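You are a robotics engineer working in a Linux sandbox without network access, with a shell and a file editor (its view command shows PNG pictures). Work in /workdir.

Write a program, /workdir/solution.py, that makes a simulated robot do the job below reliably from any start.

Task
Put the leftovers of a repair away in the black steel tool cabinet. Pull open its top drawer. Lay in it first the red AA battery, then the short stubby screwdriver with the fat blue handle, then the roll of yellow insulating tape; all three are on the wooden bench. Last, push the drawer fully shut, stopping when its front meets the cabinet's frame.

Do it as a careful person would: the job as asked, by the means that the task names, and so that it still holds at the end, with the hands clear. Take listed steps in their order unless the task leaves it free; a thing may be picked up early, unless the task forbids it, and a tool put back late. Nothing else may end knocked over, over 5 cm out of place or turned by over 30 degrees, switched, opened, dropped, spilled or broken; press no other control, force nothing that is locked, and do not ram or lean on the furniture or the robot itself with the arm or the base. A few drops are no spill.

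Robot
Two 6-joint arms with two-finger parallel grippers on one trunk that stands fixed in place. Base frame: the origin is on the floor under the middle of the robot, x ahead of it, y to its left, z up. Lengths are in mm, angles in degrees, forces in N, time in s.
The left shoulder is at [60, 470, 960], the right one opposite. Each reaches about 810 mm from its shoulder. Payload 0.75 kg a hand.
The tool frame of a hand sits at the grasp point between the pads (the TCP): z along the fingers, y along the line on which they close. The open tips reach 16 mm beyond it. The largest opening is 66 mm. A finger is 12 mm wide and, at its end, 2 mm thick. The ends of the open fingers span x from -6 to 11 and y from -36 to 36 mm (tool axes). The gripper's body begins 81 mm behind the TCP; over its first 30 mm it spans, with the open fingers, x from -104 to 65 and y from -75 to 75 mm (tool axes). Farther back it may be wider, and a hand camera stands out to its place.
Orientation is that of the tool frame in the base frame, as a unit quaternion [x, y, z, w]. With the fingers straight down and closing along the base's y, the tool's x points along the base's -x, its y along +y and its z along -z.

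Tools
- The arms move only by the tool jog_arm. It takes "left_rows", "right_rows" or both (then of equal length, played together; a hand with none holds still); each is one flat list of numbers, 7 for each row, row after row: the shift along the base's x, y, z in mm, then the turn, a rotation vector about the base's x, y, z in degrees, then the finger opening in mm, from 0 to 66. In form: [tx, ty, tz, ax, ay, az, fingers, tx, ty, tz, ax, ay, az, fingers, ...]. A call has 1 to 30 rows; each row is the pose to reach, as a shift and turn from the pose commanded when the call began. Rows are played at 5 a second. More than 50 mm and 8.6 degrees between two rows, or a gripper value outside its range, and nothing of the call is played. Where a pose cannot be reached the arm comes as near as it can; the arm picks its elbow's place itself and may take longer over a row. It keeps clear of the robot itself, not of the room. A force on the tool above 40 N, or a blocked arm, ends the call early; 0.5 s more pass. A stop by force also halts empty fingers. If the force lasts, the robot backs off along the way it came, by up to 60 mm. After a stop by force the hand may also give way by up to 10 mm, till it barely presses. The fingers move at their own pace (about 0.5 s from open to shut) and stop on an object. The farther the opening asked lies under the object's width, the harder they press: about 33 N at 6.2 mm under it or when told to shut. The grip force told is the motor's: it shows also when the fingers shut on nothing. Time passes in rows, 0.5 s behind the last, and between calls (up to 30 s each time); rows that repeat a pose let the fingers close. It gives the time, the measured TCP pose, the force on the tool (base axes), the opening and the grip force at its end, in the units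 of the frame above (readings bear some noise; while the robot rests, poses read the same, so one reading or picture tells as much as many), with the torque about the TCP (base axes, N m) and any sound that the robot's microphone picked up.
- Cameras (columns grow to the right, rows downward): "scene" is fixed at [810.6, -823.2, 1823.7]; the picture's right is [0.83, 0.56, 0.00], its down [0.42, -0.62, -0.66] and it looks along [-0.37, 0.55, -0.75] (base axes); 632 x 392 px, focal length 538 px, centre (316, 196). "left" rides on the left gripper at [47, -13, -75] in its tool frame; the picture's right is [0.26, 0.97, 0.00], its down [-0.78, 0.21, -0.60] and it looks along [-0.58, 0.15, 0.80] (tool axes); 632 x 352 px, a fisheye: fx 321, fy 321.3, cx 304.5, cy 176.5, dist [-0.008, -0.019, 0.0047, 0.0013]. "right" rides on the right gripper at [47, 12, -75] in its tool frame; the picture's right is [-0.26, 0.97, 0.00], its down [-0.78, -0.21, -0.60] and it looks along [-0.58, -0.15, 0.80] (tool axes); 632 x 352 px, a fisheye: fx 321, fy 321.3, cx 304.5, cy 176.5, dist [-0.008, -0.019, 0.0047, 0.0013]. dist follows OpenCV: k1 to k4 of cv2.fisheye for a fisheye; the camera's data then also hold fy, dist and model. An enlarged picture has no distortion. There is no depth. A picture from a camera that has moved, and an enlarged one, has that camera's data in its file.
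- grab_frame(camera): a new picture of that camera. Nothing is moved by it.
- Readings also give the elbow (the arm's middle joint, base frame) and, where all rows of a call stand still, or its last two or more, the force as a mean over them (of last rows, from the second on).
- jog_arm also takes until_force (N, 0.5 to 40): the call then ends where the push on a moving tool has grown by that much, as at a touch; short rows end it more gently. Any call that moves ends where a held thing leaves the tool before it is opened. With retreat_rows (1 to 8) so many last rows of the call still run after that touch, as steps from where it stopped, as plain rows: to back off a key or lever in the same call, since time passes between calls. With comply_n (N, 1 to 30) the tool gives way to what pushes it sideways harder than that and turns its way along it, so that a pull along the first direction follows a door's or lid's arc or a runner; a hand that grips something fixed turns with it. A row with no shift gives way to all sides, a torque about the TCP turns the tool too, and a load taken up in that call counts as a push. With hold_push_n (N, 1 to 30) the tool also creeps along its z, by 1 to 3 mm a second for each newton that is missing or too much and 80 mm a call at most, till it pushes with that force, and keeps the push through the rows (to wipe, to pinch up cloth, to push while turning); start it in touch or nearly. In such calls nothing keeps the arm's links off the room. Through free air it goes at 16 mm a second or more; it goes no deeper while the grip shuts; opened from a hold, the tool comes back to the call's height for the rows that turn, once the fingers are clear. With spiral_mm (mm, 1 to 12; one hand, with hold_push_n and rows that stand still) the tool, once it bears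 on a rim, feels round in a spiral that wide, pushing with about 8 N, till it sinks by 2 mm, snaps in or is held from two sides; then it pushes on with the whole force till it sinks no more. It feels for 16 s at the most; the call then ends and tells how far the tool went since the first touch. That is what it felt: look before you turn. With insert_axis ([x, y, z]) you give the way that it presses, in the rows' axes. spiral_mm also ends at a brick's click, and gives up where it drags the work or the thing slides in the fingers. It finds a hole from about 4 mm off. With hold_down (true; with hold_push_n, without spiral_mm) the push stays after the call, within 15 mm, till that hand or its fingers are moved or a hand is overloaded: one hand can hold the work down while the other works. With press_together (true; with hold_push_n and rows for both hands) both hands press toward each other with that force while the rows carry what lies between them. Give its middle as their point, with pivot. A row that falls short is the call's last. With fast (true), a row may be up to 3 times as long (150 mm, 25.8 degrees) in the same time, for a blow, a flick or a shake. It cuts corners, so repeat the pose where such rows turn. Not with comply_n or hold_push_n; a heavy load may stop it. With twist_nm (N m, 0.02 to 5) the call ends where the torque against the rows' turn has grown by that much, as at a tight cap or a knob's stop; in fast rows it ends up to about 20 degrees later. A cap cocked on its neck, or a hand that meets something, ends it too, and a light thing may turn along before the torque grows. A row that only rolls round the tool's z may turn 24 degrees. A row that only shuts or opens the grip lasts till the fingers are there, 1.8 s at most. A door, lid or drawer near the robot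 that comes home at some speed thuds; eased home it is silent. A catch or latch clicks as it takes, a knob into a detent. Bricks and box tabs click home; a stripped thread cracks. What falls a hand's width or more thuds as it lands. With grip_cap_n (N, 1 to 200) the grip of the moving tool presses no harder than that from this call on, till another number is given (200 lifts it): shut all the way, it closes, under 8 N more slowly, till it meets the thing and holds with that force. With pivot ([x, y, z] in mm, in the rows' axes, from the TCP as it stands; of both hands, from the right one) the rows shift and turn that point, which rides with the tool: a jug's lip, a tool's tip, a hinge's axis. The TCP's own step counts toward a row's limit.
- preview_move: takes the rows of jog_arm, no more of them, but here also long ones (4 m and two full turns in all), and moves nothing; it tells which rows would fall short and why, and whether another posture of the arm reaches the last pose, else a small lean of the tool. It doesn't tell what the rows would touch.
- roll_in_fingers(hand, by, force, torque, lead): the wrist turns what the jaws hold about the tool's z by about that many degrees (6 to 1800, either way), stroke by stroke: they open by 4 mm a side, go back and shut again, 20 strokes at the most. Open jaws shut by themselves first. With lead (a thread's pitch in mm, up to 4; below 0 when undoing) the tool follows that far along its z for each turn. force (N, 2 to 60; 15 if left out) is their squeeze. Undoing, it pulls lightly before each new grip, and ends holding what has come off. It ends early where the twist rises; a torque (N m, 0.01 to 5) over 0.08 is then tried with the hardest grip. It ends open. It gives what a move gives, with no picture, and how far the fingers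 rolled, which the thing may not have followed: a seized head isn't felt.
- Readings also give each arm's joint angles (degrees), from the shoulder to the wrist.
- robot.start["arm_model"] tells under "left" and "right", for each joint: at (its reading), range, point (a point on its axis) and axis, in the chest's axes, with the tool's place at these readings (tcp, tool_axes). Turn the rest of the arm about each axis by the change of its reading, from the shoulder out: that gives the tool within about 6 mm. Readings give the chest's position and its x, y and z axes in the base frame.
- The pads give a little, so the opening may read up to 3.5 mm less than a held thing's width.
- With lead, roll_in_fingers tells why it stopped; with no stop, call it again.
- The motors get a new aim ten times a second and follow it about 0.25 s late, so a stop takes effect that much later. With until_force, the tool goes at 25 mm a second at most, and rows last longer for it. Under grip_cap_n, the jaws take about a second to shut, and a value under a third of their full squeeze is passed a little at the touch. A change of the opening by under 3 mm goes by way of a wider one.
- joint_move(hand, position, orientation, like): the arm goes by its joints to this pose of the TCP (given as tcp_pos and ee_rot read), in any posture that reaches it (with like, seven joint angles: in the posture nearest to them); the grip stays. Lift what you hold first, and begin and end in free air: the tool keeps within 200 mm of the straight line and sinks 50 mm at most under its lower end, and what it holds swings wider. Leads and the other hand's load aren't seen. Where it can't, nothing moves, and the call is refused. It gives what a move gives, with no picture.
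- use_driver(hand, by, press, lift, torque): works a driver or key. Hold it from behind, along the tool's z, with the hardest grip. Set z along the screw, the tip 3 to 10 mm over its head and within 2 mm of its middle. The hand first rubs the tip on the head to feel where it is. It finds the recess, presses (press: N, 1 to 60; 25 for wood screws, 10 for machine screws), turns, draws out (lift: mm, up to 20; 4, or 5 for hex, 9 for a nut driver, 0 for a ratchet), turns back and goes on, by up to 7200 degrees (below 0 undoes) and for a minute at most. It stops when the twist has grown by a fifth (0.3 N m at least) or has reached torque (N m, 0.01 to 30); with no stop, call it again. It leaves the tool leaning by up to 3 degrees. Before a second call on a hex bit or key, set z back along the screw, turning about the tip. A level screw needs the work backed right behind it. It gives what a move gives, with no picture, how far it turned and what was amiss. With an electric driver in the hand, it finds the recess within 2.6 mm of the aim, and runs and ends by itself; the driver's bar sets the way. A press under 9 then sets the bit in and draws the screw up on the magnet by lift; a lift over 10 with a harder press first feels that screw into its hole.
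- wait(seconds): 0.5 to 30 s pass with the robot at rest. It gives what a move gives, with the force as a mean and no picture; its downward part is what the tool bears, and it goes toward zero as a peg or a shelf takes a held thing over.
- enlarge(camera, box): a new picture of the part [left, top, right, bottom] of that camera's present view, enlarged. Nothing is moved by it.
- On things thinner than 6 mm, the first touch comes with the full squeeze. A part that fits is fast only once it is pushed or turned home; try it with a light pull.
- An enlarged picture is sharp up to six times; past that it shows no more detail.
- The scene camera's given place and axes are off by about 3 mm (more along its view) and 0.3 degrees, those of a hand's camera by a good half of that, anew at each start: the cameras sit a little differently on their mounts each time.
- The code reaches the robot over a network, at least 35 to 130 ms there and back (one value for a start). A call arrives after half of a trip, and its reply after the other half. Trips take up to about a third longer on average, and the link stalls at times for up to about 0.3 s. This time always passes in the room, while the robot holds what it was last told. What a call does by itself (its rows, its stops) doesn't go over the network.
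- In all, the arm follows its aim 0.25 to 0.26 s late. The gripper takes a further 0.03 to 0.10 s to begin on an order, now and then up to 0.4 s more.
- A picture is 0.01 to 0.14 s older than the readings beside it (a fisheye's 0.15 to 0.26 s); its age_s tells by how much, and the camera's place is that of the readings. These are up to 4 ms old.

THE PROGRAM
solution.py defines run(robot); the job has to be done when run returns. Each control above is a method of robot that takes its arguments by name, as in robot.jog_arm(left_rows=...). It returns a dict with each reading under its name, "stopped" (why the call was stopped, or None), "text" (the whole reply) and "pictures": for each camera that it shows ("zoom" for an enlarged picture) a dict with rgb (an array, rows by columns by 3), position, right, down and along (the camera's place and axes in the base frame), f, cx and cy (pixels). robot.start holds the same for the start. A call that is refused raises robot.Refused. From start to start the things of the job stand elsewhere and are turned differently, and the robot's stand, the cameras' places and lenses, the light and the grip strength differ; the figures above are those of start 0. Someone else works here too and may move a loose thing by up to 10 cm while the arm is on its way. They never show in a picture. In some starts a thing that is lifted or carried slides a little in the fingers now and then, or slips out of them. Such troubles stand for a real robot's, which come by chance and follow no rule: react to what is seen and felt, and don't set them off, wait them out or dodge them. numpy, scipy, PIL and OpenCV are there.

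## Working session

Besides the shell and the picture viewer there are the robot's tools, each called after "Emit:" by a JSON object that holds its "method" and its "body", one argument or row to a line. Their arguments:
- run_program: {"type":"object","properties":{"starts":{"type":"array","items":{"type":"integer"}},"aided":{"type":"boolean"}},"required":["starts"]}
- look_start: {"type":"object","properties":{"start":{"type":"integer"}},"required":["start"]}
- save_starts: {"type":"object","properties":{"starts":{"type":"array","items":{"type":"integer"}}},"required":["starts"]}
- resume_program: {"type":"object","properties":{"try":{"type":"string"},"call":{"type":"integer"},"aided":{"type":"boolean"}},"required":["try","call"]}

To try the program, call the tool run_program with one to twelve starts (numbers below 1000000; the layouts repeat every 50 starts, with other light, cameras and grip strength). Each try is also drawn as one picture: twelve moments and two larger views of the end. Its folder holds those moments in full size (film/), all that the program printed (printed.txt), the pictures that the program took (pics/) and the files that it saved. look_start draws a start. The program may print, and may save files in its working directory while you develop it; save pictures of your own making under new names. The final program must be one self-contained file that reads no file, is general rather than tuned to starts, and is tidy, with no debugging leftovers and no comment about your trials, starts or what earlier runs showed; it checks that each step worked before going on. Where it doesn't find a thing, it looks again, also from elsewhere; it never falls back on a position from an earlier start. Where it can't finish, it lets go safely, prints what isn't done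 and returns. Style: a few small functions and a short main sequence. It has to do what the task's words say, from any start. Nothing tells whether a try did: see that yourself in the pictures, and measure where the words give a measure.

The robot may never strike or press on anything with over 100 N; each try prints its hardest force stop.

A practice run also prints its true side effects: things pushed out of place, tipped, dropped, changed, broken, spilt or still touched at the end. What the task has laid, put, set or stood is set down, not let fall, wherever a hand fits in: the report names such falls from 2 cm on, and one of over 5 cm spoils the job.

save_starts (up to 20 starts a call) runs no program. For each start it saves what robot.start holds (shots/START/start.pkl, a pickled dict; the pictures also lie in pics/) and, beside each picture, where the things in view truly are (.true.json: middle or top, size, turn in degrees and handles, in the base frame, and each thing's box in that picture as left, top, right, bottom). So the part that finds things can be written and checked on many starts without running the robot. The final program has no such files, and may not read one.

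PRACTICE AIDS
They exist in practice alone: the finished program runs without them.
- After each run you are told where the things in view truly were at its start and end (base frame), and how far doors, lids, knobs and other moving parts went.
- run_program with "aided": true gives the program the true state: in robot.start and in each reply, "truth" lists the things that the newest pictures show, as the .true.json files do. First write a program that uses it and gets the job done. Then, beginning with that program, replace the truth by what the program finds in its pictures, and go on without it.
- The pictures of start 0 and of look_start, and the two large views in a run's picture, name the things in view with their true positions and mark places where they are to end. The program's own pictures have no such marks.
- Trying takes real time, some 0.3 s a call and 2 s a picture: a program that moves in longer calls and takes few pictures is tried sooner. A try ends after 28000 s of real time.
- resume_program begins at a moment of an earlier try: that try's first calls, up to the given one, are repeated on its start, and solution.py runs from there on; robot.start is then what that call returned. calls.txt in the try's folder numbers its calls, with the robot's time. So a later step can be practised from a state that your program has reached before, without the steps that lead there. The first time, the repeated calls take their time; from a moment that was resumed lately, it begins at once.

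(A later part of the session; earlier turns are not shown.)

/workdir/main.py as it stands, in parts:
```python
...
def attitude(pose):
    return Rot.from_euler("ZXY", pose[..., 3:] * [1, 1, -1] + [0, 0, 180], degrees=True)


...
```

```bash
cd /workdir && sed -n 340,790p main.py
```

```text
def skin(item):
    """Points of the item's coloured skin, their normals, and which of them always show."""
    along, radius, lean, sure = np.repeat(item.rings, 60, 0).T
    angle, lean = np.radians(6 * np.arange(len(along))), np.radians(lean)
    ring = np.c_[np.cos(angle), np.sin(angle)]
    dip = Rot.from_euler("y", item.dip, degrees=True)
    return (dip.apply(np.c_[along, radius[:, None] * ring]),
            dip.apply(np.c_[np.sin(lean), np.cos(lean)[:, None] * ring]), sure > 0)


def fit(picture, item, outline, level, known_heading):
    """Match the item's shape to an outline's extent in 24 directions; gives (misfit in mm, place)."""
    eye, view = picture["position"], unit(outline.mean(0))
    spot = on_level(picture, view, level)
    far = np.linalg.norm(spot - eye)
    across = Rot.from_rotvec(np.outer(np.arange(0, 360, 15), view), degrees=True).apply(
        unit(np.cross(view, picture["down"])))
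    points, normals, sure = skin(item)
    if known_heading is None:
        sure[:] = True

    def extent(ray):
        return far * (ray @ across.T) / (ray @ view)[:, None]

    def misfit(v):
        ray = to_base(v[:4], points) - eye
        averted = np.maximum(0, (turned(normals, v[3]) * unit(ray)).sum(1, keepdims=True))
        model = extent(ray) - 40 * averted + v[4] * far / picture["f"]
        astray = 0 if known_heading is None else v[3] - known_heading
        return np.r_[np.clip(seen, model[sure].max(0), model.max(0)) - seen,
                     .3 * (v[2] - level), .25 * astray, 1.5 * v[4]]

    seen = extent(outline).max(0)
    headings = range(0, 360, 60) if known_heading is None else [known_heading]
    best = min((least_squares(misfit, np.r_[spot, h, 0], max_nfev=25) for h in headings),
               key=lambda result: result.cost)
    return np.sqrt(best.cost / 12), best.x[:4]


def detect(picture, item, surface, allowed, known_heading=None):
    """The item's place on a surface, or None where the picture does not show it whole."""
    level = surface + item.height
    known_heading = known_heading if len(item.spine) > 1 else 0
    fits = [fit(picture, item, outline, level, known_heading)
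            for outline in outlines(picture, item, level, allowed)]
    error, place = min(fits, key=lambda f: f[0], default=(np.inf, None))
    return place if error < 1.3 else None


def around(place, radius):
    return lambda spot: np.linalg.norm(spot[:2] - place[:2]) < radius


def matches(views):
    """Features that two views share, as (one view's index, the other's, pixels, pixels)."""
    sift = cv2.SIFT_create(contrastThreshold=.02)
    features = [sift.detectAndCompute(cv2.cvtColor(view["rgb"], cv2.COLOR_RGB2GRAY), None) for view in views]
    for (i, (these, a)), (j, (those, b)) in combinations(enumerate(features), 2):
        found = cv2.BFMatcher().knnMatch(a, b, k=2) if min(len(these), len(those)) > 1 else []
        pairs = np.reshape([these[m.queryIdx].pt + those[m.trainIdx].pt
                            for m, rival in found if m.distance < .7 * rival.distance], (-1, 4))
        pairs = pairs[np.linalg.norm(pairs[:, :2] - pairs[:, 2:], axis=1) > 8]
        yield i, j, pairs[:, :2], pairs[:, 2:]


def calibrate(arm, views, landmarks):
    """The arm's joint offsets and the scene camera's shift that make all their views agree."""
    shared, sightings = list(matches(views)), []
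    for (i, view), (item, place) in product(enumerate(views), landmarks.items()):
        seen = detect(view, item, BENCH_TOP, around(place, 80), place[3])
        if seen is not None:
            sightings.append((i, project(view, seen[:3]), place[:3]))

    def misfit(v):
        now = [arm.mounted(view, v[:6]) for view in views]
        errors = [v * [.08, .2, .2, .02, .04, .02, .02, .02]]
        for i, j, these, those in shared:
            base = now[i]["position"] - now[j]["position"]
            a, b = np.cross(rays(now[i], these), base), rays(now[j], those)
            errors.append(np.degrees((a * b).sum(1) / np.sqrt((a**2 + np.cross(b, base)**2).sum(1) + 1)))
        for i, pixel, point in sightings:
            errors += [.08 * (project(now[i], point + [v[6], v[7], 0]) - pixel)] * 6
        return np.concatenate(errors)

    v = np.zeros(8)
    for scale in (2, .5, .15):
        v = least_squares(misfit, v, loss="cauchy", f_scale=scale,
                          bounds=np.outer([-1, 1], [4, 2, 2, 10, 8, 10, 25, 25])).x
    return v[:6], np.r_[v[6:], 0]


# ---------------------------------------------------------------- choosing hand poses

def hand_balls(opening):
    """The left hand's bulk as balls (x, y, z, radius) in the tool frame."""
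    half = opening / 2
    side = np.array([(2, half, 11, 5), (2, half, 0, 9), (-6, half + 6, -15, 8), (9, half + 6, -15, 8),
                     (-13, half + 14, -35, 10), (12, half + 14, -35, 10), (-18, half + 17, -58, 12),
                     (20, half + 17, -58, 12), (-10, 57, -90, 16), (10, 57, -90, 16)])
    middle = [(53, -14, -84, 12), (0, 0, -110, 36), (0, 0, -155, 36), (0, 0, -200, 36), (-78, 0, -125, 36)]
    return np.vstack([side, side * [1, -1, 1, 1], middle])


def item_balls(item):
    return np.array([(along, 0, 0, radius) for along, radius in item.spine])


def holding(item, spots, angles):
    """The hand poses at those angles that hold the item at those spots, fingertips on the surface."""
    poses = np.c_[np.broadcast_to(spots, angles.shape), angles]
    rot, (roll, pitch) = attitude(poses), np.abs(np.sin(np.radians(angles[:, 1:]))).T
    fingers = rot.apply([0, 0, 1])
    depth = (item.height - 5 * pitch - item.width / 2 * roll) / -fingers[:, 2]
    poses[:, :3] += fingers * depth[:, None] - rot.apply(FINGERTIPS)
    return poses


def strain(arm, poses):
    """How far each pose lies beyond the arm's reach or its wrist's easy range."""
    rot = attitude(poses)
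    joints = np.abs(arm.inverse(poses[:, :3], rot))
    excess = [np.linalg.norm(arm.wrist(poses[:, :3], rot), axis=1) - STRETCH + 3,
              joints[:, 3] - 70, 20 - joints[:, 4], joints[:, 5] - 150]
    return np.maximum(excess, 0).sum(0)


def crowding(centres, radii, points, blocks):
    """How far each set of balls lacks a margin of 18 mm to loose points and to furniture."""
    room = cKDTree(points).query(centres, distance_upper_bound=60)[0]
    for frame, low, high in blocks:
        local = to_local(frame, centres)
        room = np.minimum(room, np.linalg.norm(local - np.clip(local, low, high), axis=-1))
    return np.maximum(18 - (room - radii).min(1), 0)


def hand_crowding(poses, opening, points, blocks=()):
    balls = hand_balls(opening)
    centres = poses[:, None, :3] + balls[:, :3] @ attitude(poses).inv().as_matrix()
    return crowding(centres, balls[:, 3], points, blocks)


def bulk(item, place):
    """Points over the item's surface."""
    shell = unit(grid([-1, -.4, .4, 1], [-1, -.4, .4, 1], [0, 1]))
    return to_base(place, np.vstack([ball[:3] + shell * np.minimum(ball[3], [99, 99, item.height])
                                     for ball in item_balls(item)]))


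# ---------------------------------------------------------------- the job

class Job:
    def __init__(self, robot):
        self.robot, self.left, self.right = robot, Arm(robot, "left"), Arm(robot, "right")
        self.scene_shift = np.zeros(3)
        self.cabinet = self.drawer = self.slide = self.contents = self.hooked = None
        self.on_bench = {}

    # Looking.

    def scene(self, at=None, radius=0):
        picture = photograph(self.robot, "scene")
        picture = dict(picture, position=picture["position"] + self.scene_shift)
        return picture if at is None else enlarged(self.robot, "scene", picture, at, radius)

    def stand_aside(self, arm):
        out = np.sign(arm.shoulder[1])
        arm.rise(BENCH_TOP + 80)
        arm.move(np.r_[arm.shoulder + [280, 120 * out, 70], 0, 0, 0])

    def view(self, target, far, spin=0, roll=0, pitch=0):
        """Point the left hand's camera at a target from that far away."""
        pose = np.r_[target, heading(target - self.left.shoulder) + spin, roll, pitch]
        pose[:3] -= attitude(pose).apply([47, -13, -75] + far * np.array([-.5, .14, .85]))
        self.left.move(pose)

    def pan(self, spins):
        """Pictures from over the drawer's left side."""
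        self.left.opening, pictures = OPEN, []
        stand = to_base(self.cabinet, [TRUNK_FRONT + 210 - self.cabinet[0], 320, BENCH_TOP + 80])
        for spin in spins:
            self.left.settle(np.r_[stand, self.cabinet[3] + spin, 0, 8], step=25)
            pictures.append(self.left.look())
        return pictures

    def over_bench(self, spot):
        x, y, _ = to_local(self.cabinet, spot)
        return BENCH_FRONT - 25 < x < 260 and BENCH_SIDE - 25 < y < 800

    def over_drawer(self, spot):
        x, y, _ = to_local(self.drawer, spot)
        return DRAWER_FRONT - 15 < x < self.slide + 100 and abs(y) < DRAWER_SIDE + 15

    def get_bearings(self):
        """Find the cabinet and the items, and calibrate the left arm on them."""
        ahead, pictures = np.array([620., -220, 0, 0]), [self.scene()]
        self.stand_aside(self.left)
        self.cabinet = find_cabinet(pictures + [self.scene()], ahead, 240, 12)
        if self.cabinet is None:
            self.cabinet = ahead + [0, 0, 60, 0]
            self.cabinet = find_cabinet(self.pan([0, -25, -50, -75]), ahead, 240, 12)
        if self.cabinet is None:
            raise Unfinished("the cabinet was not found")
        middle = to_base(self.cabinet, [0, BENCH_SIDE + 140, BENCH_TOP])
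        picture = self.scene(middle, 280)
        seen = {item: detect(picture, item, BENCH_TOP, self.over_bench) for item in ITEMS}
        self.on_bench = {item: place for item, place in seen.items() if place is not None}
        targets, views = [place[:3] for place in self.on_bench.values()] + [middle], []
        for i, angles in enumerate([(40, 0, 0), (20, 0, 15), (10, 15, 5), (0, 0, 0),
                                    (0, 0, 10), (-10, -15, 10), (0, 0, 25), (-35, 0, 5)]):
            self.view((middle + targets[i % len(targets)]) / 2, 290, *angles)
            views.append(self.left.look())
        self.left.offsets, self.scene_shift = calibrate(self.left, views, self.on_bench)
        self.cabinet = find_cabinet(self.pan([-15, -40, -65]), self.cabinet, 60, 6)
        if self.cabinet is None:
            raise Unfinished("the top drawer's pull was not found")

    def survey_drawer(self):
        """Measure how far the drawer is out, and map what lies in it."""
        pictures = self.pan([-130, -105, -80, -55, -30])
        self.slide = find_slide(pictures, self.cabinet, self.slide)
        if self.slide is None:
            raise Unfinished("the drawer is not seen to be open")
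        self.drawer = np.r_[to_base(self.cabinet, [-self.slide, 0, 0]), self.cabinet[3]]
        floor = to_base(self.drawer, grid(np.arange(DRAWER_FRONT + 10, self.slide + 20, 2),
                                          range(-60, DRAWER_SIDE - 20, 2), [DRAWER_FLOOR + 7]))
        rgb = np.nan_to_num(colours(pictures, floor))
        odd = (rgb.max(1) > np.median(rgb.max(1)) + 70) | (np.ptp(rgb, axis=1) > 45)
        self.contents = floor[odd] + [0, 0, 3]

    def searches(self, near):
        """Pictures in which to seek an item: first where it was, then all over bench and drawer."""
        yield self.scene(near, 180)
        spots = grid([-130, 0, 130], [420, 540, 660], [BENCH_TOP])
        spots = np.vstack([spots, grid(np.arange(110 - self.slide, 0, 100), [230, 110, -10], [DRAWER_FLOOR])])
        spots = sorted(to_base(self.cabinet, spots), key=lambda spot: np.linalg.norm((spot - near)[:2]))
        self.stand_aside(self.left)
        yield self.scene(near, 180)
        yield self.scene(near, 400)
        for spot in [near] + spots:
            self.view(spot, BENCH_TOP + 230 - spot[2])
            yield self.left.look(spot, 140)

    def locate(self, item, near):
        """The item's place and the surface on which it lies."""
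        for picture in self.searches(near):
            for surface, allowed in (BENCH_TOP, self.over_bench), (DRAWER_FLOOR, self.over_drawer):
                place = detect(picture, item, surface, allowed)
                if place is not None:
                    return place, surface
        raise Unfinished(f"the {item.name} was not found")

    # Planning.

    def blocks(self):
        """Bench, cabinet, and the drawer's front and side, as (frame, low corner, high corner)."""
        return [(self.cabinet, [BENCH_FRONT, BENCH_SIDE, 0], [600, 2000, BENCH_TOP]),
                (self.cabinet, [PULL_DEPTH - 2, -BENCH_SIDE, 0], [600, BENCH_SIDE, CABINET_TOP]),
                (self.drawer, [0, -DRAWER_SIDE, 0], [DRAWER_FRONT, DRAWER_SIDE + 15, PULL_TOP + 5]),
                (self.drawer, [0, DRAWER_SIDE, 0], [600, DRAWER_SIDE + 15, PULL_TOP - 5])]

    def plan_lay(self, item, half_turn=0, pitch=25):
        """A hand pose and a free place in the drawer for the item; later items keep their room."""
        kept = np.empty((0, 3))
        for each in ITEMS[ITEMS.index(item):][::-1]:
            options = grid(np.arange(DRAWER_FRONT + 20, self.slide, 8), range(0, DRAWER_SIDE - 20, 8),
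                           [DRAWER_FLOOR + each.height], range(-30, 31, 10), [0], range(15, 51, 5))
            spots, angles = to_base(self.drawer, options[:, :3]), options[:, 3:]
            cost = abs(angles[:, 0]) / 6 + angles[:, 2] / 3 + abs(angles[:, 2] - pitch) * (each is item) / 2
            angles[:, 0] += heading(spots - self.left.shoulder)
            poses, places = holding(each, spots, angles), np.c_[spots, angles[:, 0] + half_turn]
            easy = strain(self.left, poses) == 0
            poses, places, cost, balls = poses[easy], places[easy], cost[easy], item_balls(each)
            cost += hand_crowding(poses, min(each.width + 14, OPEN), self.contents, self.blocks())**2 / 8
            cost += crowding(to_base(places, balls[:, :3]), balls[:, 3],
                             np.vstack([self.contents, kept]), self.blocks())**2 / 6
            kept = np.vstack([kept, bulk(each, places[cost.argmin()])])
        return poses[cost.argmin()], places[cost.argmin()]

    def plan_grasp(self, item, place, surface):
        """The hand pose that takes the item squarely, at about the pitch at which it will be laid."""
        radial = heading(place[:3] - self.left.shoulder)
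        angles = grid(radial + np.arange(-110, 111, 2.5), range(-30, 31, 3), np.arange(0, 56, 2.5))
        askew = abs(wrap(2 * (angles[:, 0] - place[3]))) / 2 * (len(item.spine) > 1)
        poses = holding(item, place[:3], angles)
        cost = (20 * strain(self.left, poses) + askew**2 / 10 + angles[:, 1]**2 * item.width / item.height / 16
                + (angles[:, 2] - self.plan_lay(item)[0][5])**2 / 25 + abs(angles[:, 0] - radial) / 10)
        others = [bulk(other, at) for other, at in self.on_bench.items() if other is not item]
        cost += hand_crowding(poses, item.opening, np.vstack([self.contents, *others]),
                              self.blocks() if surface == DRAWER_FLOOR else ())**2 / 6
        return poses[cost.argmin()]

    # Carrying.

    def holds(self, item):
        return item.width - 7 < self.left.gap < min(item.width + 9, OPEN - 1.5)

    def pick(self, item, place, surface):
        """Take the item; False where it has been moved or the fingers miss it."""
        arm, grasp = self.left, self.plan_grasp(item, place, surface)
        hover = backed_off(grasp, 20 + 50 * np.tan(np.radians(grasp[5])), 55)
        arm.opening = OPEN
        arm.move(backed_off(hover, 0, BENCH_TOP - surface + 20))
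        arm.settle(hover)
        seen = detect(arm.look(place[:3], 70), item, surface, around(place, 70), place[3])
        if seen is None or np.linalg.norm((seen - place)[:3]) > 25:
            return False
        grasp[:3] += (seen - place)[:3]
        arm.opening = item.opening
        arm.move(backed_off(grasp, item.run_in, 40), step=12)
        arm.settle(backed_off(grasp, item.run_in, 10), step=8)
        if item.run_in:
            arm.settle(backed_off(grasp, 0, 8), step=4)
        arm.feel(grasp, [0, 0, -12])
        arm.grip(0)
        return self.holds(item)

    def lay(self, item, place):
        """Carry the held item into the drawer and set it down; False where it is lost on the way."""
        arm = self.left
        pose, _ = self.plan_lay(item, 180 * (abs(wrap(arm.pose[3] - place[3])) > 90), arm.pose[5])
        level = BENCH_TOP + 65
        lifted = backed_off(arm.pose, 10, level - arm.pose[2])
        above = backed_off(pose, 25, level - pose[2] - 40)
        x = max(to_local(self.cabinet, pose[:3])[0], BENCH_FRONT + 50)
        edge = np.r_[to_base(self.cabinet, [x, BENCH_SIDE + 20, level]), (lifted + pose)[3:] / 2]
        way = [(12, [lifted]), (25, [edge, above, backed_off(pose, 0, 60)]), (8, [backed_off(pose, 0, 22)])]
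        for step, goals in way:
            if not arm.move(*goals, step=step) and self.holds(item):
                arm.move(goals[-1], step=8)
            if not self.holds(item):
                return False
        if not arm.feel(pose, [0, 0, -20]):
            raise Unfinished("the drawer's floor was not felt")
        laid = self.holds(item)
        arm.grip(min(arm.gap + 12, OPEN))
        arm.move(backed_off(arm.pose, 10, 45), step=8)
        return laid

    def put_away(self, item):
        arm = self.left
        near = self.on_bench.pop(item, to_base(self.cabinet, [0, BENCH_SIDE + 140, BENCH_TOP]))[:3]
        for _ in range(8):
            place, surface = self.locate(item, near)
            laid = self.pick(item, place, surface) and self.lay(item, place)
            near = np.r_[arm.pose[:2], BENCH_TOP if self.over_bench(arm.pose[:3]) else DRAWER_FLOOR]
            if arm.opening == 0:
                arm.grip(min(arm.gap + 12, OPEN))
            arm.rise(BENCH_TOP + 80)
            arm.opening = OPEN
            if laid:
                return self.survey_drawer()
        raise Unfinished(f"the {item.name} could not be carried")

    # The drawer.

    def at_drawer(self, x, z, spin=0, roll=0, pitch=0):
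        """A pose of the right hand on its line of pull, in the cabinet's frame."""
        y = np.clip(self.right.shoulder[1] + 300 - self.cabinet[1], -150, 150)
        return np.r_[to_base(self.cabinet, [x, y, z]), self.cabinet[3] + spin, roll, pitch]

    def pull_handle(self):
        """Pinch the pull from the front and draw it as far as the wrist has room before the trunk."""
        arm, level = self.right, (105, 82, 0)
        out = min(self.cabinet[0] - TRUNK_FRONT - 242, 220)
        for z in PULL_TOP - PULL_HEIGHT / 2 + np.array([0, 12, -12]):
            arm.opening = 60
            arm.move(self.at_drawer(-70, max(z, min(arm.pose[2], BENCH_TOP + 70)), *level),
                     self.at_drawer(-70, z, *level))
            start = self.at_drawer(-12, z, *level)
            arm.move(start, step=8)
            arm.feel(start, turned([55, 0, 0], self.cabinet[3]), step=2.5)
            x = to_local(self.cabinet, arm.pose[:3])[0] - 9
            arm.settle(self.at_drawer(x, z, *level))
            arm.grip(0)
            if abs(arm.gap - PULL_HEIGHT) < 7:
                z = arm.pose[2]
                arm.move(self.at_drawer(x - 25, z, *level), step=4)
                arm.move(self.at_drawer(x - out, z, *level), step=10)
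            held = abs(arm.gap - PULL_HEIGHT) < 7
            arm.grip(60)
            self.slide = x - to_local(self.cabinet, arm.pose[:3])[0]
            arm.move(self.at_drawer(x - self.slide - 42, z, 125, 82, 0), step=8)
            if held and self.slide > out - 20:
                return
        raise Unfinished("the drawer's pull could not be drawn")

    def open_drawer(self):
        """Start the drawer by its pull, then draw it on with the fingers behind its front."""
        arm, depth = self.right, PULL_TOP - 7
        self.pull_handle()
        arm.rise(BENCH_TOP + 70)
        arm.opening = 0
        x = DRAWER_FRONT + 42 - self.slide
        arm.move(self.at_drawer(x, BENCH_TOP + 60))
        arm.settle(self.at_drawer(x, depth))
        self.slide = min(self.cabinet[0] - TRUNK_FRONT - 70, DRAWER_TRAVEL)
        arm.move(self.at_drawer(DRAWER_FRONT + 30 - self.slide, depth), step=8)
        arm.move(self.at_drawer(DRAWER_FRONT + 10 - self.slide, depth), step=3)
        self.hooked = to_local(self.cabinet, arm.pose[:3])[0]
        arm.move(self.at_drawer(self.hooked + 12, depth + 10), step=6)
        self.stand_aside(arm)
        self.survey_drawer()

    def shut_drawer(self):
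        """Push the pull with the shut fingers, easing the drawer home, and see that it is shut."""
        arm, depth = self.right, PULL_TOP - 7
        x, pitch = self.hooked - DRAWER_FRONT - 35, 0
        for _ in range(3):
            self.stand_aside(self.left)
            arm.opening = 0
            arm.move(self.at_drawer(x, BENCH_TOP + 60, 0, 0, pitch))
            arm.settle(self.at_drawer(x, depth + 40, 0, 0, pitch))
            arm.settle(self.at_drawer(x, depth, 0, 0, pitch), step=6)
            start = self.at_drawer(-45, depth, 0, 0, 20)
            arm.move(start, step=8)
            arm.feel(start, turned([60, 0, 0], self.cabinet[3]), step=2.5)
            arm.move(start, step=10)
            self.stand_aside(arm)
            self.slide = find_slide(self.pan([-15, -40, -65]), self.cabinet, 40)
            if self.slide is not None and self.slide < 3:
                return
            x, pitch = -150, 20
        raise Unfinished("the drawer does not go home")

    def let_go(self):
        """Set down what the left hand still holds, and take both hands away."""
        if self.left.opening == 0 and self.left.gap > 5:
            self.left.feel(self.left.pose, [0, 0, DRAWER_FLOOR - self.left.pose[2]])
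        for arm in self.left, self.right:
            arm.grip(min(arm.gap + 14, OPEN))
            self.stand_aside(arm)


def run(robot):
    job = Job(robot)
    steps = [("find the cabinet", job.get_bearings), ("open the top drawer", job.open_drawer)]
    steps += [(f"lay the {item.name} in the drawer", lambda item=item: job.put_away(item)) for item in ITEMS]
    steps += [("shut the drawer", job.shut_drawer)]
    try:
        while steps:
            steps[0][1]()
            steps.pop(0)
    except (Unfinished, robot.Refused) as trouble:
        print(f"Stopped: {trouble}. Not done: {'; '.join(name for name, _ in steps)}.")
    job.let_go()
```

View /workdir/start0/pics/000_scene.png

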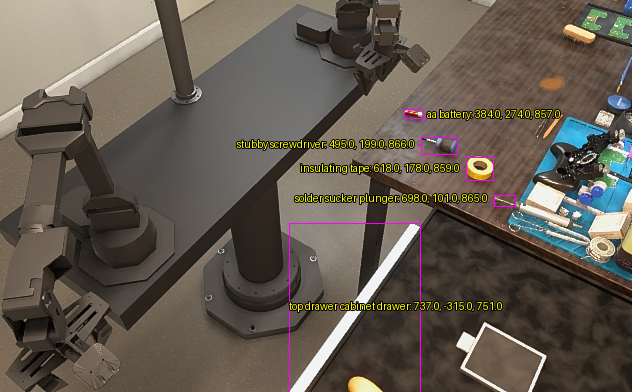

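```bash
cd /workdir && sed -i 's/(105, 82, 0)/(105, -82, 0)/; s/z, 125, 82, 0)/z, 125, -82, 0)/' main.py && grep -n "82" main.py && cat main.py dbg.py > solution.py && python3 -c "
from main import *
np.set_printoptions(suppress=True,precision=2)
print(attitude(np.array([0,0,0,105,-82,0.])).as_matrix().T)
"
```

```text
703:        arm, level = self.right, (105, -82, 0)
722:            arm.move(self.at_drawer(x - self.slide - 42, z, 125, -82, 0), step=8)
[[ 0.26 -0.97 -0.  ]
 [-0.13 -0.04 -0.99]
 [ 0.96  0.26 -0.14]]
```

Emit:
{"method": "run_program", "body": {
  "starts": [0],
  "aided": true
}}

```text
start 0: the program ran to its end; ended at 136 s after 99 calls; force stops 3, the hardest at 45 N; side effects: none; picture: runs/009_start0/film.png
truly, at the start (base frame, mm): top drawer cabinet drawer middle [737.0, -315.0, 751.0], slid to 0.0 (shut 0.0, open 435.0); aa battery middle [384.0, 274.0, 857.0], turned -163.0 degrees; stubby screwdriver middle [495.0, 199.0, 866.0], turned -174.0 degrees; insulating tape middle [618.0, 178.0, 859.0], turned 140.0 degrees; solder sucker plunger middle [698.0, 101.0, 865.0], slid to -0.0 (shut 0.0, open 36.0)
truly, at the end (base frame, mm): top drawer cabinet drawer middle [556.0, -315.0, 751.0], slid to 181.0 (shut 0.0, open 435.0); aa battery middle [384.0, 274.0, 857.0], turned -163.0 degrees; top drawer cabinet drawer inside top [646.0, -315.0, 738.0], turned -90.0 degrees; stubby screwdriver middle [495.0, 199.0, 866.0], turned -174.0 degrees; insulating tape middle [618.0, 178.0, 859.0], turned 140.0 degrees; pry tool middle [525.0, -570.0, 740.0], turned -3.0 degrees; pry tool middle [525.0, -535.0, 740.0], turned 2.0 degrees; yellow front shell middle [684.0, -520.0, 846.0], turned -90.0 degrees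; tweezers middle [691.0, 432.0, 853.0], turned -90.0 degrees; tweezers leg middle [696.0, 430.0, 853.0], turned to -0.0 degrees (shut 0.0, open 4.0); pry tool middle [716.0, 445.0, 852.0], turned -94.0 degrees
truly, parts that move: top drawer cabinet drawer slides from 0 (shut) to 435 (open) mm: 0 at the start, 0 to 190.6 on the way, 181 at the end; solder sucker plunger slides from 0 (shut) to 36 (open) mm: -0 at the start, -0 to -0 on the way, -0 at the end; tweezers leg turns from 0 (shut) to 4 (open) degrees: -0 at the start, -0 to -0 on the way, -0 at the end; solder sucker release button slides from 0 (shut) to 2 (open) mm: -0 at the start, -0 to -0 on the way, -0 at the end; forceps arm turns from 0 (shut) to 32 (open) degrees: 0 at the start, 0 to 0 on the way, 0 at the end; holder cradle turns from 0 (shut) to 40 (open) degrees: -0 at the start, -0 to -0 on the way, -0 at the end; second drawer cabinet drawer slides from 0 (shut) to 435 (open) mm: 0 at the start, 0 to 0 on the way, 0 at the end; third drawer cabinet drawer slides from 0 (shut) to 435 (open) mm: 0 at the start, 0 to 0 on the way, 0 at the end
Stopped: the drawer is not seen to be open. Not done: open the top drawer; lay the battery in the drawer; lay the screwdriver in the drawer; lay the tape in the drawer; shut the drawer.
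```

```bash
cd /workdir && cut -c1-260 runs/009_start0/log.txt
```

```text
[2 5s]   jog l 20 [  9.3 481.4  -7.3   1.4  -1.3   0.2  66. ] -> [ 340.3  592.1 1031.3] F [-9.  -5.5 -3.1] gap 66.1 q [107.  -0.  82. -23.]
[3 5s] FIND_CABINET (.,.) [ 620. -220.    0.    0.] 240 12 -> [ 544.1 -310.1    0.    -0.2] ('TRUE [544.0, -315.0, 782.0] 0.0', '(0.63,1.09)')
[5 5s] FIT . battery <(81, 3)> 857 None -> (1.13,[378.1 282.8 857.   25.6]) 
[5 5s] DETECT . battery 850 . -> [378.1 282.8 857.   25.6] TRUE [384.0, 274.0, 857.0] -163.0 tilt 0
[5 5s] FIT . screwdriver <(94, 3)> 867 None -> (0.79,[521.2 212.9 867.  184.9]) 
[5 5s] DETECT . screwdriver 850 . -> [521.2 212.9 867.  184.9] TRUE [521.0, 202.0, 866.0] -174.0 tilt 0
[5 5s] FIT . tape <(136, 3)> 859.50 0 -> (0.53,[619.1 188.2 859.8  -0.7]) 
[5 5s] DETECT . tape 850 . -> [619.1 188.2 859.8  -0.7] TRUE [618.0, 178.0, 859.0] 140.0 tilt 0
[6 10s]   jog l 17 [  24.8 -409.9   -5.9   -2.3    2.     9.    66. ] -> [ 367.4  186.3 1025.2] F [-10.5  10.9  -6.1] gap 66.1 q [82.  1. 87. 51.]
[9 13s]   jog l 8 [ 24.4  12.4 -20.9   0.3 -17.3 -18.8  66. ] -> [393.  193.7 992.8] F [ 12.5 -12.1   1.9] gap 66.1 q [95. -9. 66. 36.]
[12 16s]   jog l 7 [ 60.7 -41.9   6.7  17.2   6.3  -7.1  66. ] -> [ 454.4  156.  1008.2] F [-15.8  15.8  -7.6] gap 66.1 q [ 56. -15.  94.  24.]
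[15 19s]   jog l 7 [-10.2  56.2  18.9 -11.1  10.5 -11.3  66. ] -> [ 447.2  207.2 1014.3] F [ 17.9 -12.3   2.9] gap 66.1 q [67. -0. 91.  4.]
[18 22s]   jog l 6 [-105.7   61.8  -12.4   -5.9   -9.9   -0.5   66. ] -> [ 339.4  270.7 1011.9] F [11.5 -7.1  2.7] gap 66.1 q [110.  -1.  68.   5.]
[21 25s]   jog l 6 [111.   15.8  -0.9 -10.8  10.3  -9.6  66. ] -> [ 446.6  288.6 1016.2] F [-14.5   3.3  -5.5] gap 66.1 q [ 87.  18.  80. -24.]
[24 28s]   jog l 9 [-23.1 -52.5 -41.8   2.8 -21.5  13.6  66. ] -> [427.2 236.8 963.8] F [14.5 -8.7 -0.6] gap 66.1 q [109.  -3.  44.   6.]
[27 32s]   jog l 12 [ 50.9  36.9  43.7  16.4  13.7 -36.6  66. ] -> [ 475.2  272.4 1017.9] F [-16.1   5.9  -5.2] gap 66.1 q [ 75.   4.  84. -42.]
[29 34s] FIT . battery <(197, 3)> 857 25.58 -> (0.46,[382.  268.3 855.3  22.6]) 
[29 34s] DETECT . battery 850 . 25.58 -> [382.  268.3 855.3  22.6] TRUE [384.0, 274.0, 857.0] -163.0 tilt 0
[29 34s] FIT . screwdriver <(93, 3)> 867 184.88 -> (0.79,[531.4 206.1 866.  185.7]) 
[29 34s] DETECT . screwdriver 850 . 184.88 -> [531.4 206.1 866.  185.7] TRUE [521.0, 202.0, 866.0] -174.0 tilt 0
[29 34s] FIT . tape <(132, 3)> 859.50 0 -> (1.11,[631.6 188.3 861.8   1.5]) 
[29 34s] DETECT . tape 850 . -0.66 -> [631.6 188.3 861.8   1.5] TRUE [618.0, 178.0, 859.0] 140.0 tilt 0
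[29 34s] FIT . battery <(127, 3)> 857 25.58 -> (3.92,[400.4 275.8 831.6  30. ]) 
[29 34s] DETECT . battery 850 . 25.58 -> None TRUE [384.0, 274.0, 857.0] -163.0 tilt 0
[29 34s] FIT . screwdriver <(114, 3)> 867 184.88 -> (0.84,[531.3 199.4 866.  187.6]) 
[29 34s] DETECT . screwdriver 850 . 184.88 -> [531.3 199.4 866.  187.6] TRUE [521.0, 202.0, 866.0] -174.0 tilt 0
[29 34s] FIT . tape <(142, 3)> 859.50 0 -> (1.00,[633.8 179.1 861.3   0.6]) 
[29 34s] DETECT . tape 850 . -0.66 -> [633.8 179.1 861.3   0.6] TRUE [618.0, 178.0, 859.0] 140.0 tilt 0
[29 34s] DETECT . battery 850 . 25.58 -> None TRUE [384.0, 274.0, 857.0] -163.0 tilt 0
[29 34s] FIT . screwdriver <(170, 3)> 867 184.88 -> (0.53,[528.4 198.  869.6 187.7]) 
[29 34s] DETECT . screwdriver 850 . 184.88 -> [528.4 198.  869.6 187.7] TRUE [521.0, 202.0, 866.0] -174.0 tilt 0
[29 34s] FIT . tape <(162, 3)> 859.50 0 -> (1.16,[629.9 179.8 860.4  -0.9]) 
[29 34s] DETECT . tape 850 . -0.66 -> [629.9 179.8 860.4  -0.9] TRUE [618.0, 178.0, 859.0] 140.0 tilt 0
[29 34s] DETECT . battery 850 . 25.58 -> None TRUE [384.0, 274.0, 857.0] -163.0 tilt 0
[29 34s] FIT . screwdriver <(154, 3)> 867 184.88 -> (0.36,[529.7 203.8 867.7 187.4]) 
[29 34s] DETECT . screwdriver 850 . 184.88 -> [529.7 203.8 867.7 187.4] TRUE [521.0, 202.0, 866.0] -174.0 tilt 0
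[29 34s] FIT . tape <(152, 3)> 859.50 0 -> (1.54,[627.  186.7 860.3  11.9]) 
[29 34s] DETECT . tape 850 . -0.66 -> None TRUE [618.0, 178.0, 859.0] 140.0 tilt 0
[29 34s] FIT . battery <(195, 3)> 857 25.58 -> (0.44,[387.9 269.6 855.7  21.1]) 
[29 34s] DETECT . battery 850 . 25.58 -> [387.9 269.6 855.7  21.1] TRUE [384.0, 274.0, 857.0] -163.0 tilt 0
[29 34s] FIT . screwdriver <(76, 3)> 867 184.88 -> (1.15,[538.9 202.9 865.5 185. ]) 
[29 34s] DETECT . screwdriver 850 . 184.88 -> [538.9 202.9 865.5 185. ] TRUE [521.0, 202.0, 866.0] -174.0 tilt 0
[29 34s] FIT . tape <(120, 3)> 859.50 0 -> (0.82,[639.4 185.8 862.3  -0.8]) 
[29 34s] DETECT . tape 850 . -0.66 -> [639.4 185.8 862.3  -0.8] TRUE [618.0, 178.0, 859.0] 140.0 tilt 0
[29 34s] DETECT . battery 850 . 25.58 -> None TRUE [384.0, 274.0, 857.0] -163.0 tilt 0
[29 34s] FIT . screwdriver <(126, 3)> 867 184.88 -> (0.26,[527.9 211.7 866.4 186. ]) 
[29 34s] DETECT . screwdriver 850 . 184.88 -> [527.9 211.7 866.4 186. ] TRUE [521.0, 202.0, 866.0] -174.0 tilt 0
[29 34s] FIT . tape <(139, 3)> 859.50 0 -> (1.36,[624.6 194.8 855.    0.9]) 
[29 34s] DETECT . tape 850 . -0.66 -> None TRUE [618.0, 178.0, 859.0] 140.0 tilt 0
[29 34s] DETECT . battery 850 . 25.58 -> None TRUE [384.0, 274.0, 857.0] -163.0 tilt 0
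[29 34s] FIT . screwdriver <(116, 3)> 867 184.88 -> (1.16,[530.2 193.7 864.6 182.7]) 
[29 34s] DETECT . screwdriver 850 . 184.88 -> [530.2 193.7 864.6 182.7] TRUE [521.0, 202.0, 866.0] -174.0 tilt 0
[29 34s] FIT . tape <(161, 3)> 859.50 0 -> (0.74,[628.1 176.4 862.9  -1.5]) 
[29 34s] DETECT . tape 850 . -0.66 -> [628.1 176.4 862.9  -1.5] TRUE [618.0, 178.0, 859.0] 140.0 tilt 0
[29 34s] DETECT . battery 850 . 25.58 -> None TRUE [384.0, 274.0, 857.0] -163.0 tilt 0
[29 34s] FIT . screwdriver <(151, 3)> 867 184.88 -> (0.16,[532.1 205.4 866.5 185.6]) 
[29 34s] DETECT . screwdriver 850 . 184.88 -> [532.1 205.4 866.5 185.6] TRUE [521.0, 202.0, 866.0] -174.0 tilt 0
[29 34s] FIT . tape <(137, 3)> 859.50 0 -> (1.55,[629.3 188.1 854.7   1.5]) 
[29 34s] DETECT . tape 850 . -0.66 -> None TRUE [618.0, 178.0, 859.0] 140.0 tilt 0
[29 34s] CALIBRATE left [..] . -> ([ 0.7 -1.1  0.9 -2.   1.6  4.1],[ -7.  -11.9   0. ]) 
[30 38s]   jog l 12 [ -88.2 -273.8  -92.1   -4.7   -3.1   53.5   66. ] -> [388.8   1.1 924.3] F [-12.7  21.1  -4.5] gap 66.1 q [51. -7. 79. 46.]
[31 39s]   jog l 1 [ 4.2  5.4  5.8 -0.6 -0.6  0.7 66. ] -> [391.8   4.2 917. ] F [ 10.8 -17.5   3.5] gap 66.1 q [52. -7. 78. 46.]
[32 39s]   jog l 1 [-3.5 -5.  18.6 -0.8 -0.7 -1.1 66. ] -> [389.7   1.4 927.9] F [-2.6  4.4 -6.7] gap 66.1 q [50. -7. 80. 46.]
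[33 40s]   jog l 1 [ 3.4  4.9 -9.1  0.1  0.   0.9 66. ] -> [390.9   5.3 916.9] F [ 16.6 -24.8   1.9] gap 66.1 q [53. -7. 78. 46.]
[34 41s]   jog l 1 [-2.9 -5.6 13.  -0.4 -0.3 -0.2 66. ] -> [390.3   1.1 936.2] F [ 5.7 -8.1 -0.1] gap 66.1 q [49. -7. 81. 46.]
[34 41s] SETTLE left [386.2  10.5 930.  -15.2   0.    8. ] -> None off [-0.3 -1.8 10.9  0.1 -0.2  0.3]
[37 44s]   jog l 6 [  1.9   4.5 -16.1   2.2  -0.4 -25.   66. ] -> [390.    3.9 914.5] F [ 13.8 -21.    1. ] gap 66.1 q [55. -4. 75. 20.]
[38 45s]   jog l 1 [ 1.4 -1.8 17.3 -0.7 -0.6 -0.3 66. ] -> [390.4   3.4 926.6] F [ 1.  -1.5 -8.2] gap 66.1 q [54. -4. 76. 19.]
[38 45s] SETTLE left [386.2  10.5 930.  -40.2   0.    8. ] -> None off [-0.3  0.3  1.4 -0.1  0.  -0.1]
[41 47s]   jog l 5 [ -0.8   1.6 -13.2   2.6  -0.2 -24.7  66. ] -> [391.4   3.8 925.7] F [-0.5 -0.2 -4. ] gap 66.1 q [54.  0. 76. -8.]
[41 47s] SETTLE left [386.2  10.5 930.  -65.2   0.    8. ] -> None off [ 0.6  0.4  1.   0.  -0.4  0.3]
[43 48s] FIND_CABINET (.,.,.) [ 544.1 -310.1    0.    -0.2] 60 6 -> [ 557.1 -317.1    0.     0.1] ('TRUE [544.0, -315.0, 782.0] 0.0', '(0.48,0.98)')
[44 56s]   jog r 30 [141.  440.3 -77.8 -51.9 -45.8  71.1  60. ] -> [ 446.7 -298.   945.4] F [-7.1 -8.7  3. ] gap 59.9 q [131. -95.  46.  39.]
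[45 60s]   jog r 15 [  41.8  127.3 -163.     0.4  -20.    24.3   60. ] -> [ 487.2 -171.9  780.4] F [-4.7 -6.3 10.5] gap 59.9 q [ 115. -146.   71.   82.]
[46 62s]   jog r 8 [57.5  1.2  1.2 -0.3  0.8  0.8 60. ] -> [ 545.  -167.6  783.3] F [-9.3 -5.8  8.8] gap 59.9 q [ 105. -152.   62.   80.]
[47 63s]   jog r 1 [ 3.2 -4.1  2.2  1.2 -0.8 -1.1 60. ] -> [ 548.2 -171.3  783.1] F [-7.4 -5.9  9.7] gap 59.9 q [ 105. -152.   63.   81.]
[48 63s]   jog r 1 [ 1.9  2.5 -2.6 -1.2  0.6  0.6 60. ] -> [ 549.4 -171.2  783.3] F [-14.   -8.3   9.9] gap 60.1 q [ 105. -152.   63.   80.]
[49 64s]   jog r 1 [ 2.6  0.6 -0.3 -0.1  0.1 -0.2 60. ] -> [ 549.8 -171.2  782.8] F [-26.6 -16.5  14.8] gap 60.7 q [ 104. -152.   63.   80.]
[49 64s] FEEL right [ 544.7 -170.   783.   105.2  -82.     0. ] [55.   0.1  0. ] -> True off [ 5.1 -1.2 -0.2 -0.6 -0.1  0.4]
[50 65s]   jog r 1 [-12.2   2.7  11.4   0.7  -0.8   0.4  60. ] -> [ 540.4 -168.6  777.9] F [ 7.8  6.8 -9.7] gap 60.0 q [ 106. -152.   63.   80.]
[51 66s]   jog r 2 [ 2.1 -3.8  5.3  0.5 -0.6 -0.1 60. ] -> [ 540.2 -172.2  777.8] F [  7.4   7.8 -12.5] gap 60.0 q [ 106. -152.   63.   80.]
[52 66s]   jog r 1 [ 1.2  6.5  8.4  0.6 -1.1 -0.1 60. ] -> [ 540.4 -169.9  782.7] F [-2.  -2.4 -6.7] gap 60.0 q [ 106. -152.   64.   80.]
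[53 67s]   jog r 1 [ 1.4  1.5 -0.5  0.2  0.6 -0.1 60. ] -> [ 542.1 -169.   784.4] F [-2.4 -4.4 -8.1] gap 60.0 q [ 106. -151.   63.   80.]
[53 67s] SETTLE right [ 540.8 -170.   783.   105.2  -82.     0. ] -> None off [ 1.3  1.   1.4  0.1 -0.1 -0.5]
[54 69s]   jog r 3 [0. 0. 0. 0. 0. 0. 0.] -> [ 542.  -168.5  784.2] F [-3.2  0.3 -5.7] gap 24.8 q [ 106. -151.   63.   80.]
[54 69s] GRIP right 0 -> None 24.8
[55 71s]   jog r 7 [-29.9  -5.5  -3.4  -0.2   0.1   0.1   0. ] -> [ 514.8 -168.7  784.2] F [ 11.6  10.6 -10.5] gap 24.2 q [ 110. -150.   67.   82.]
[56 74s]   jog r 12 [-115.2   -1.1   -3.2   -0.3    0.4   -0.1    0. ] -> [ 401.7 -169.3  784.3] F [  8.7  10.7 -17.5] gap 24.3 q [ 126. -136.   79.   87.]
[57 76s]   jog r 3 [ 0.  0.  0.  0.  0.  0. 60.] -> [ 401.4 -169.3  784.2] F [ 0.7  1.  -1.8] gap 60.3 q [ 126. -136.   79.   87.]
[57 76s] GRIP right 60 -> None 60.3
[58 77s]   jog r 6 [-42.7  -5.8 -11.5  -2.    0.2  19.9  60. ] -> [ 383.7 -171.9  787.5] F [  2.6   6.3 -14.9] gap 60.3 q [ 132. -147.   83.   90.] !! ["right hand out of reach, approached as far as the arm can: row 4 (row 4: the arm would meet the robot's bod
[59 78s]   jog r 9 [  0.2  -0.9 140.8   0.6  -0.2  -0.2  60. ] -> [ 377.8 -171.1  802.5] F [-5.3 -5.   8.8] gap 60.9 q [ 135. -147.   78.   89.] !! ['stopped in row 4 (right hand): the force on the tool passed its limit at 40 N (the readings are from after the
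[60 80s]   jog r 30 [102.6   0.5  77.   21.5  62.9 -76.3   0. ] -> [ 400.2 -163.   818.4] F [1.6 3.  6.5] gap 0.0 q [ 126. -118.   57.   71.] !! ['stopped in row 8 (right hand): the held thing left the tool; the commanded pose is now the measured one']
[61 87s]   jog r 30 [102.7  -6.9 -26.5  39.9  55.2 -75.4   0. ] -> [ 507.4 -174.   814.8] F [-16.7 -15.1  25.8] gap 0.0 q [66. -8. 68. 26.]
[62 88s]   jog r 4 [  3.9   1.3 -25.2   6.2   4.4 -13.    0. ] -> [ 516.3 -174.4  815.5] F [20.5 14.1  3.1] gap 0.0 q [63. -7. 69. 28.] !! ['stopped in row 2 (right hand): the force on the tool passed its limit at 40 N (the readings are from after the stop); t
[62 88s] SETTLE right [ 514.3 -170.1  788.     0.1    0.     0. ] -> None off [ 2.  -4.3 27.5 10.2 -6.1  3.4]
[63 93s]   jog r 24 [-187.6    8.7  -24.9    6.7    3.9   -9.9    0. ] -> [ 347.9 -173.   814.8] F [15.1 -7.  28. ] gap 0.0 q [107.  -2.  46.  48.]
[64 94s]   jog r 16 [-40.7  -0.3 -37.9  -2.2   4.4  -0.2   0. ] -> [ 346.9 -173.4  815.2] F [-2.6 -4.1  0.8] gap 0.0 q [107.  -2.  46.  48.] !! ['stopped in row 4 (right hand): the force on the tool passed its limit at 45 N (the readings are from after the sto
[65 96s]   jog r 4 [ 18.1   4.7 -12.4  -1.    3.    0.3   0. ] -> [ 367.2 -169.3  814.9] F [-12.8 -15.4  16.6] gap 0.0 q [101.  -0.  50.  44.]
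[66 98s]   jog r 8 [ -1.5  -1.3 127.4   1.1  -1.1   0.1   0. ] -> [ 363.9 -169.3  916.2] F [ 0.1 -0.3 -8.7] gap 0.0 q [94. -0. 68. 44.]
[67 102s]   jog r 18 [ -26.7 -427.2  102.2   -2.9    1.1   -0.4    0. ] -> [ 337.1 -590.6 1036.6] F [-9.5  4.5 -7.1] gap 0.0 q [107.  -0.  84. -24.]
[68 105s]   jog l 14 [ -2.6  -8.2  -7.7   3.9  -1.6 -64.   66. ] -> [389.5  -4.3 929.2] F [-7.1  8.6  0.2] gap 66.1 q [ 39.   6.  89. -73.]
[69 106s]   jog l 1 [ -3.6  -0.3 -12.8   1.1  -0.1  -0.6  66. ] -> [387.7  -4.6 920.9] F [ 2.1 -2.6  6.1] gap 66.1 q [ 40.   6.  88. -73.]
[70 107s]   jog l 1 [ 2.9  2.3 10.3 -0.6  0.1  0.4 66. ] -> [388.4  -2.1 922.3] F [-15.   19.8  -4.8] gap 66.1 q [ 39.   6.  89. -73.]
[71 108s]   jog l 1 [-0.  -6.7  3.3 -1.1 -1.2  0.2 66. ] -> [390.2  -6.8 925.5] F [-13.3  18.9  -3.3] gap 66.1 q [ 39.   6.  88. -73.]
[72 108s]   jog l 1 [ -3.    9.6 -10.    2.1   2.3   0.4  66. ] -> [387.3  -1.3 919.8] F [ 3.6 -5.4  3.6] gap 66.1 q [ 40.   6.  89. -73.]
[72 108s] SETTLE left [ 384.2    2.4  930.  -129.8    0.     8. ] -> None off [-1.2  2.6 -3.   0.1 -1.   0.3]
[75 111s]   jog l 6 [ 1.3 -7.6 15.7 -3.1 -2.2 24.3 66. ] -> [388.   -5.9 912.3] F [ 19.5 -26.6   1. ] gap 66.1 q [ 46.   4.  82. -48.]
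[76 112s]   jog l 1 [ 1.   5.7 11.  -0.5  0.9  0.2 66. ] -> [387.7  -1.1 919.2] F [ 3.7 -5.9 -6.7] gap 66.1 q [ 46.   4.  83. -48.]
[77 113s]   jog l 1 [ 1.3 -8.   7.6 -1.6 -1.9 -0.5 66. ] -> [390.   -6.3 927.4] F [ 3.3 -4.4 -6. ] gap 66.1 q [ 46.   4.  82. -48.]
[78 114s]   jog l 1 [ -3.6   6.2 -15.8   2.4   1.9  -0.   66. ] -> [387.5  -4.  925.5] F [  9.2 -12.8   0.3] gap 66.1 q [ 46.   4.  82. -48.]
[79 114s]   jog l 1 [ 6.  -1.5 -1.4 -0.3 -0.3  1.  66. ] -> [390.8  -4.8 931.8] F [-13.9  17.9  -5.6] gap 66.1 q [ 45.   4.  83. -48.]
[79 114s] SETTLE left [ 384.2    2.4  930.  -104.8    0.     8. ] -> None off [ 2.1 -0.6  8.1  0.2  0.6  0.5]
[82 117s]   jog l 6 [-6.  -1.2  0.7 -1.9  0.5 24.2 66. ] -> [386.6  -4.6 914.7] F [ 17.9 -24.7   1.1] gap 66.1 q [ 51.   1.  77. -22.]
[83 118s]   jog l 1 [ 4.9  0.6 16.2 -1.1 -0.1  0.6 66. ] -> [389.5  -4.6 925.8] F [ 1.3 -3.  -7.7] gap 66.1 q [ 50.   2.  79. -22.]
[84 119s]   jog l 1 [-3.9 -0.3 -8.1  0.7 -0.4 -1.1 66. ] -> [389.   -5.3 924.5] F [ 16.5 -21.6   1.6] gap 66.1 q [ 50.   1.  78. -22.]
[84 119s] SETTLE left [384.2   2.4 930.  -79.8   0.    8. ] -> None off [ 0.4 -0.8  0.2 -0.2  0.  -0. ]
[87 121s]   jog l 6 [-0.5  0.4  0.2 -1.8  1.  25.5 66. ] -> [387.   -3.9 923.2] F [ 17.  -25.2   1.8] gap 66.1 q [53. -3. 76.  5.]
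[88 122s]   jog l 1 [ 4.4 -0.4 -3.  -0.   1.   0.2 66. ] -> [389.4  -5.5 933.4] F [-9.4 11.3 -5.2] gap 66.1 q [51. -2. 78.  5.]
[89 123s]   jog l 1 [ -4.    0.4 -19.    1.5   0.1  -0.9  66. ] -> [388.3  -4.5 924.3] F [ 5.3 -6.   4.2] gap 66.1 q [52. -2. 76.  4.]
[89 123s] SETTLE left [384.2   2.4 930.  -54.9   0.    8. ] -> None off [-0.2  0.4 -0.6 -0.2  0.   0.1]
[92 126s]   jog l 6 [ 1.2 -1.9  7.9 -1.8  0.2 25.6 66. ] -> [388.7  -5.6 930.7] F [-13.2  21.9  -4.4] gap 66.1 q [50. -6. 78. 31.]
[93 126s]   jog l 1 [ 1.3  3.  -8.1  0.4  1.1  0.2 66. ] -> [389.1  -5.3 926.1] F [-1.9  2.2  3.1] gap 66.1 q [50. -6. 78. 32.]
[93 126s] SETTLE left [384.2   2.4 930.  -29.9   0.    8. ] -> None off [ 0.7 -0.2  1.   0.3 -0.1 -0. ]
[95 128s] FIND_SLIDE [..] [ 557.1 -317.1    0.     0.1] 312.08 -> None TRUE [363.0, -315.0, 782.0] 181.0
[96 129s]   jog l 3 [ 0.  0.  0.  0.  0.  0. 66.] -> [389.4  -5.  925.2] F [-7.  10.3  0.4] gap 66.1 q [50. -6. 78. 32.]
[96 129s] GRIP left 66 -> None 66.1
[97 134s]   jog l 24 [-40.6 605.7 104.3   4.8   8.5  29.5  66. ] -> [ 348.1  597.8 1031.7] F [-10.2  -5.6  -6.3] gap 66.1 q [106.  -2.  82. -20.]
[98 136s]   jog r 3 [ 0.  0.  0.  0.  0.  0. 14.] -> [ 337.6 -593.1 1037.3] F [1.2 0.9 1.6] gap 14.1 q [106.  -0.  84. -24.]
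[98 136s] GRIP right 14.00 -> None 14.1
[99 136s]   jog r 1 [  2.1   7.1 -13.6   0.9   0.7  -0.   14. ] -> [ 339.7 -587.1 1027.8] F [ 0.2 -2.   6.6] gap 14.1 q [108.  -0.  83. -23.]
```

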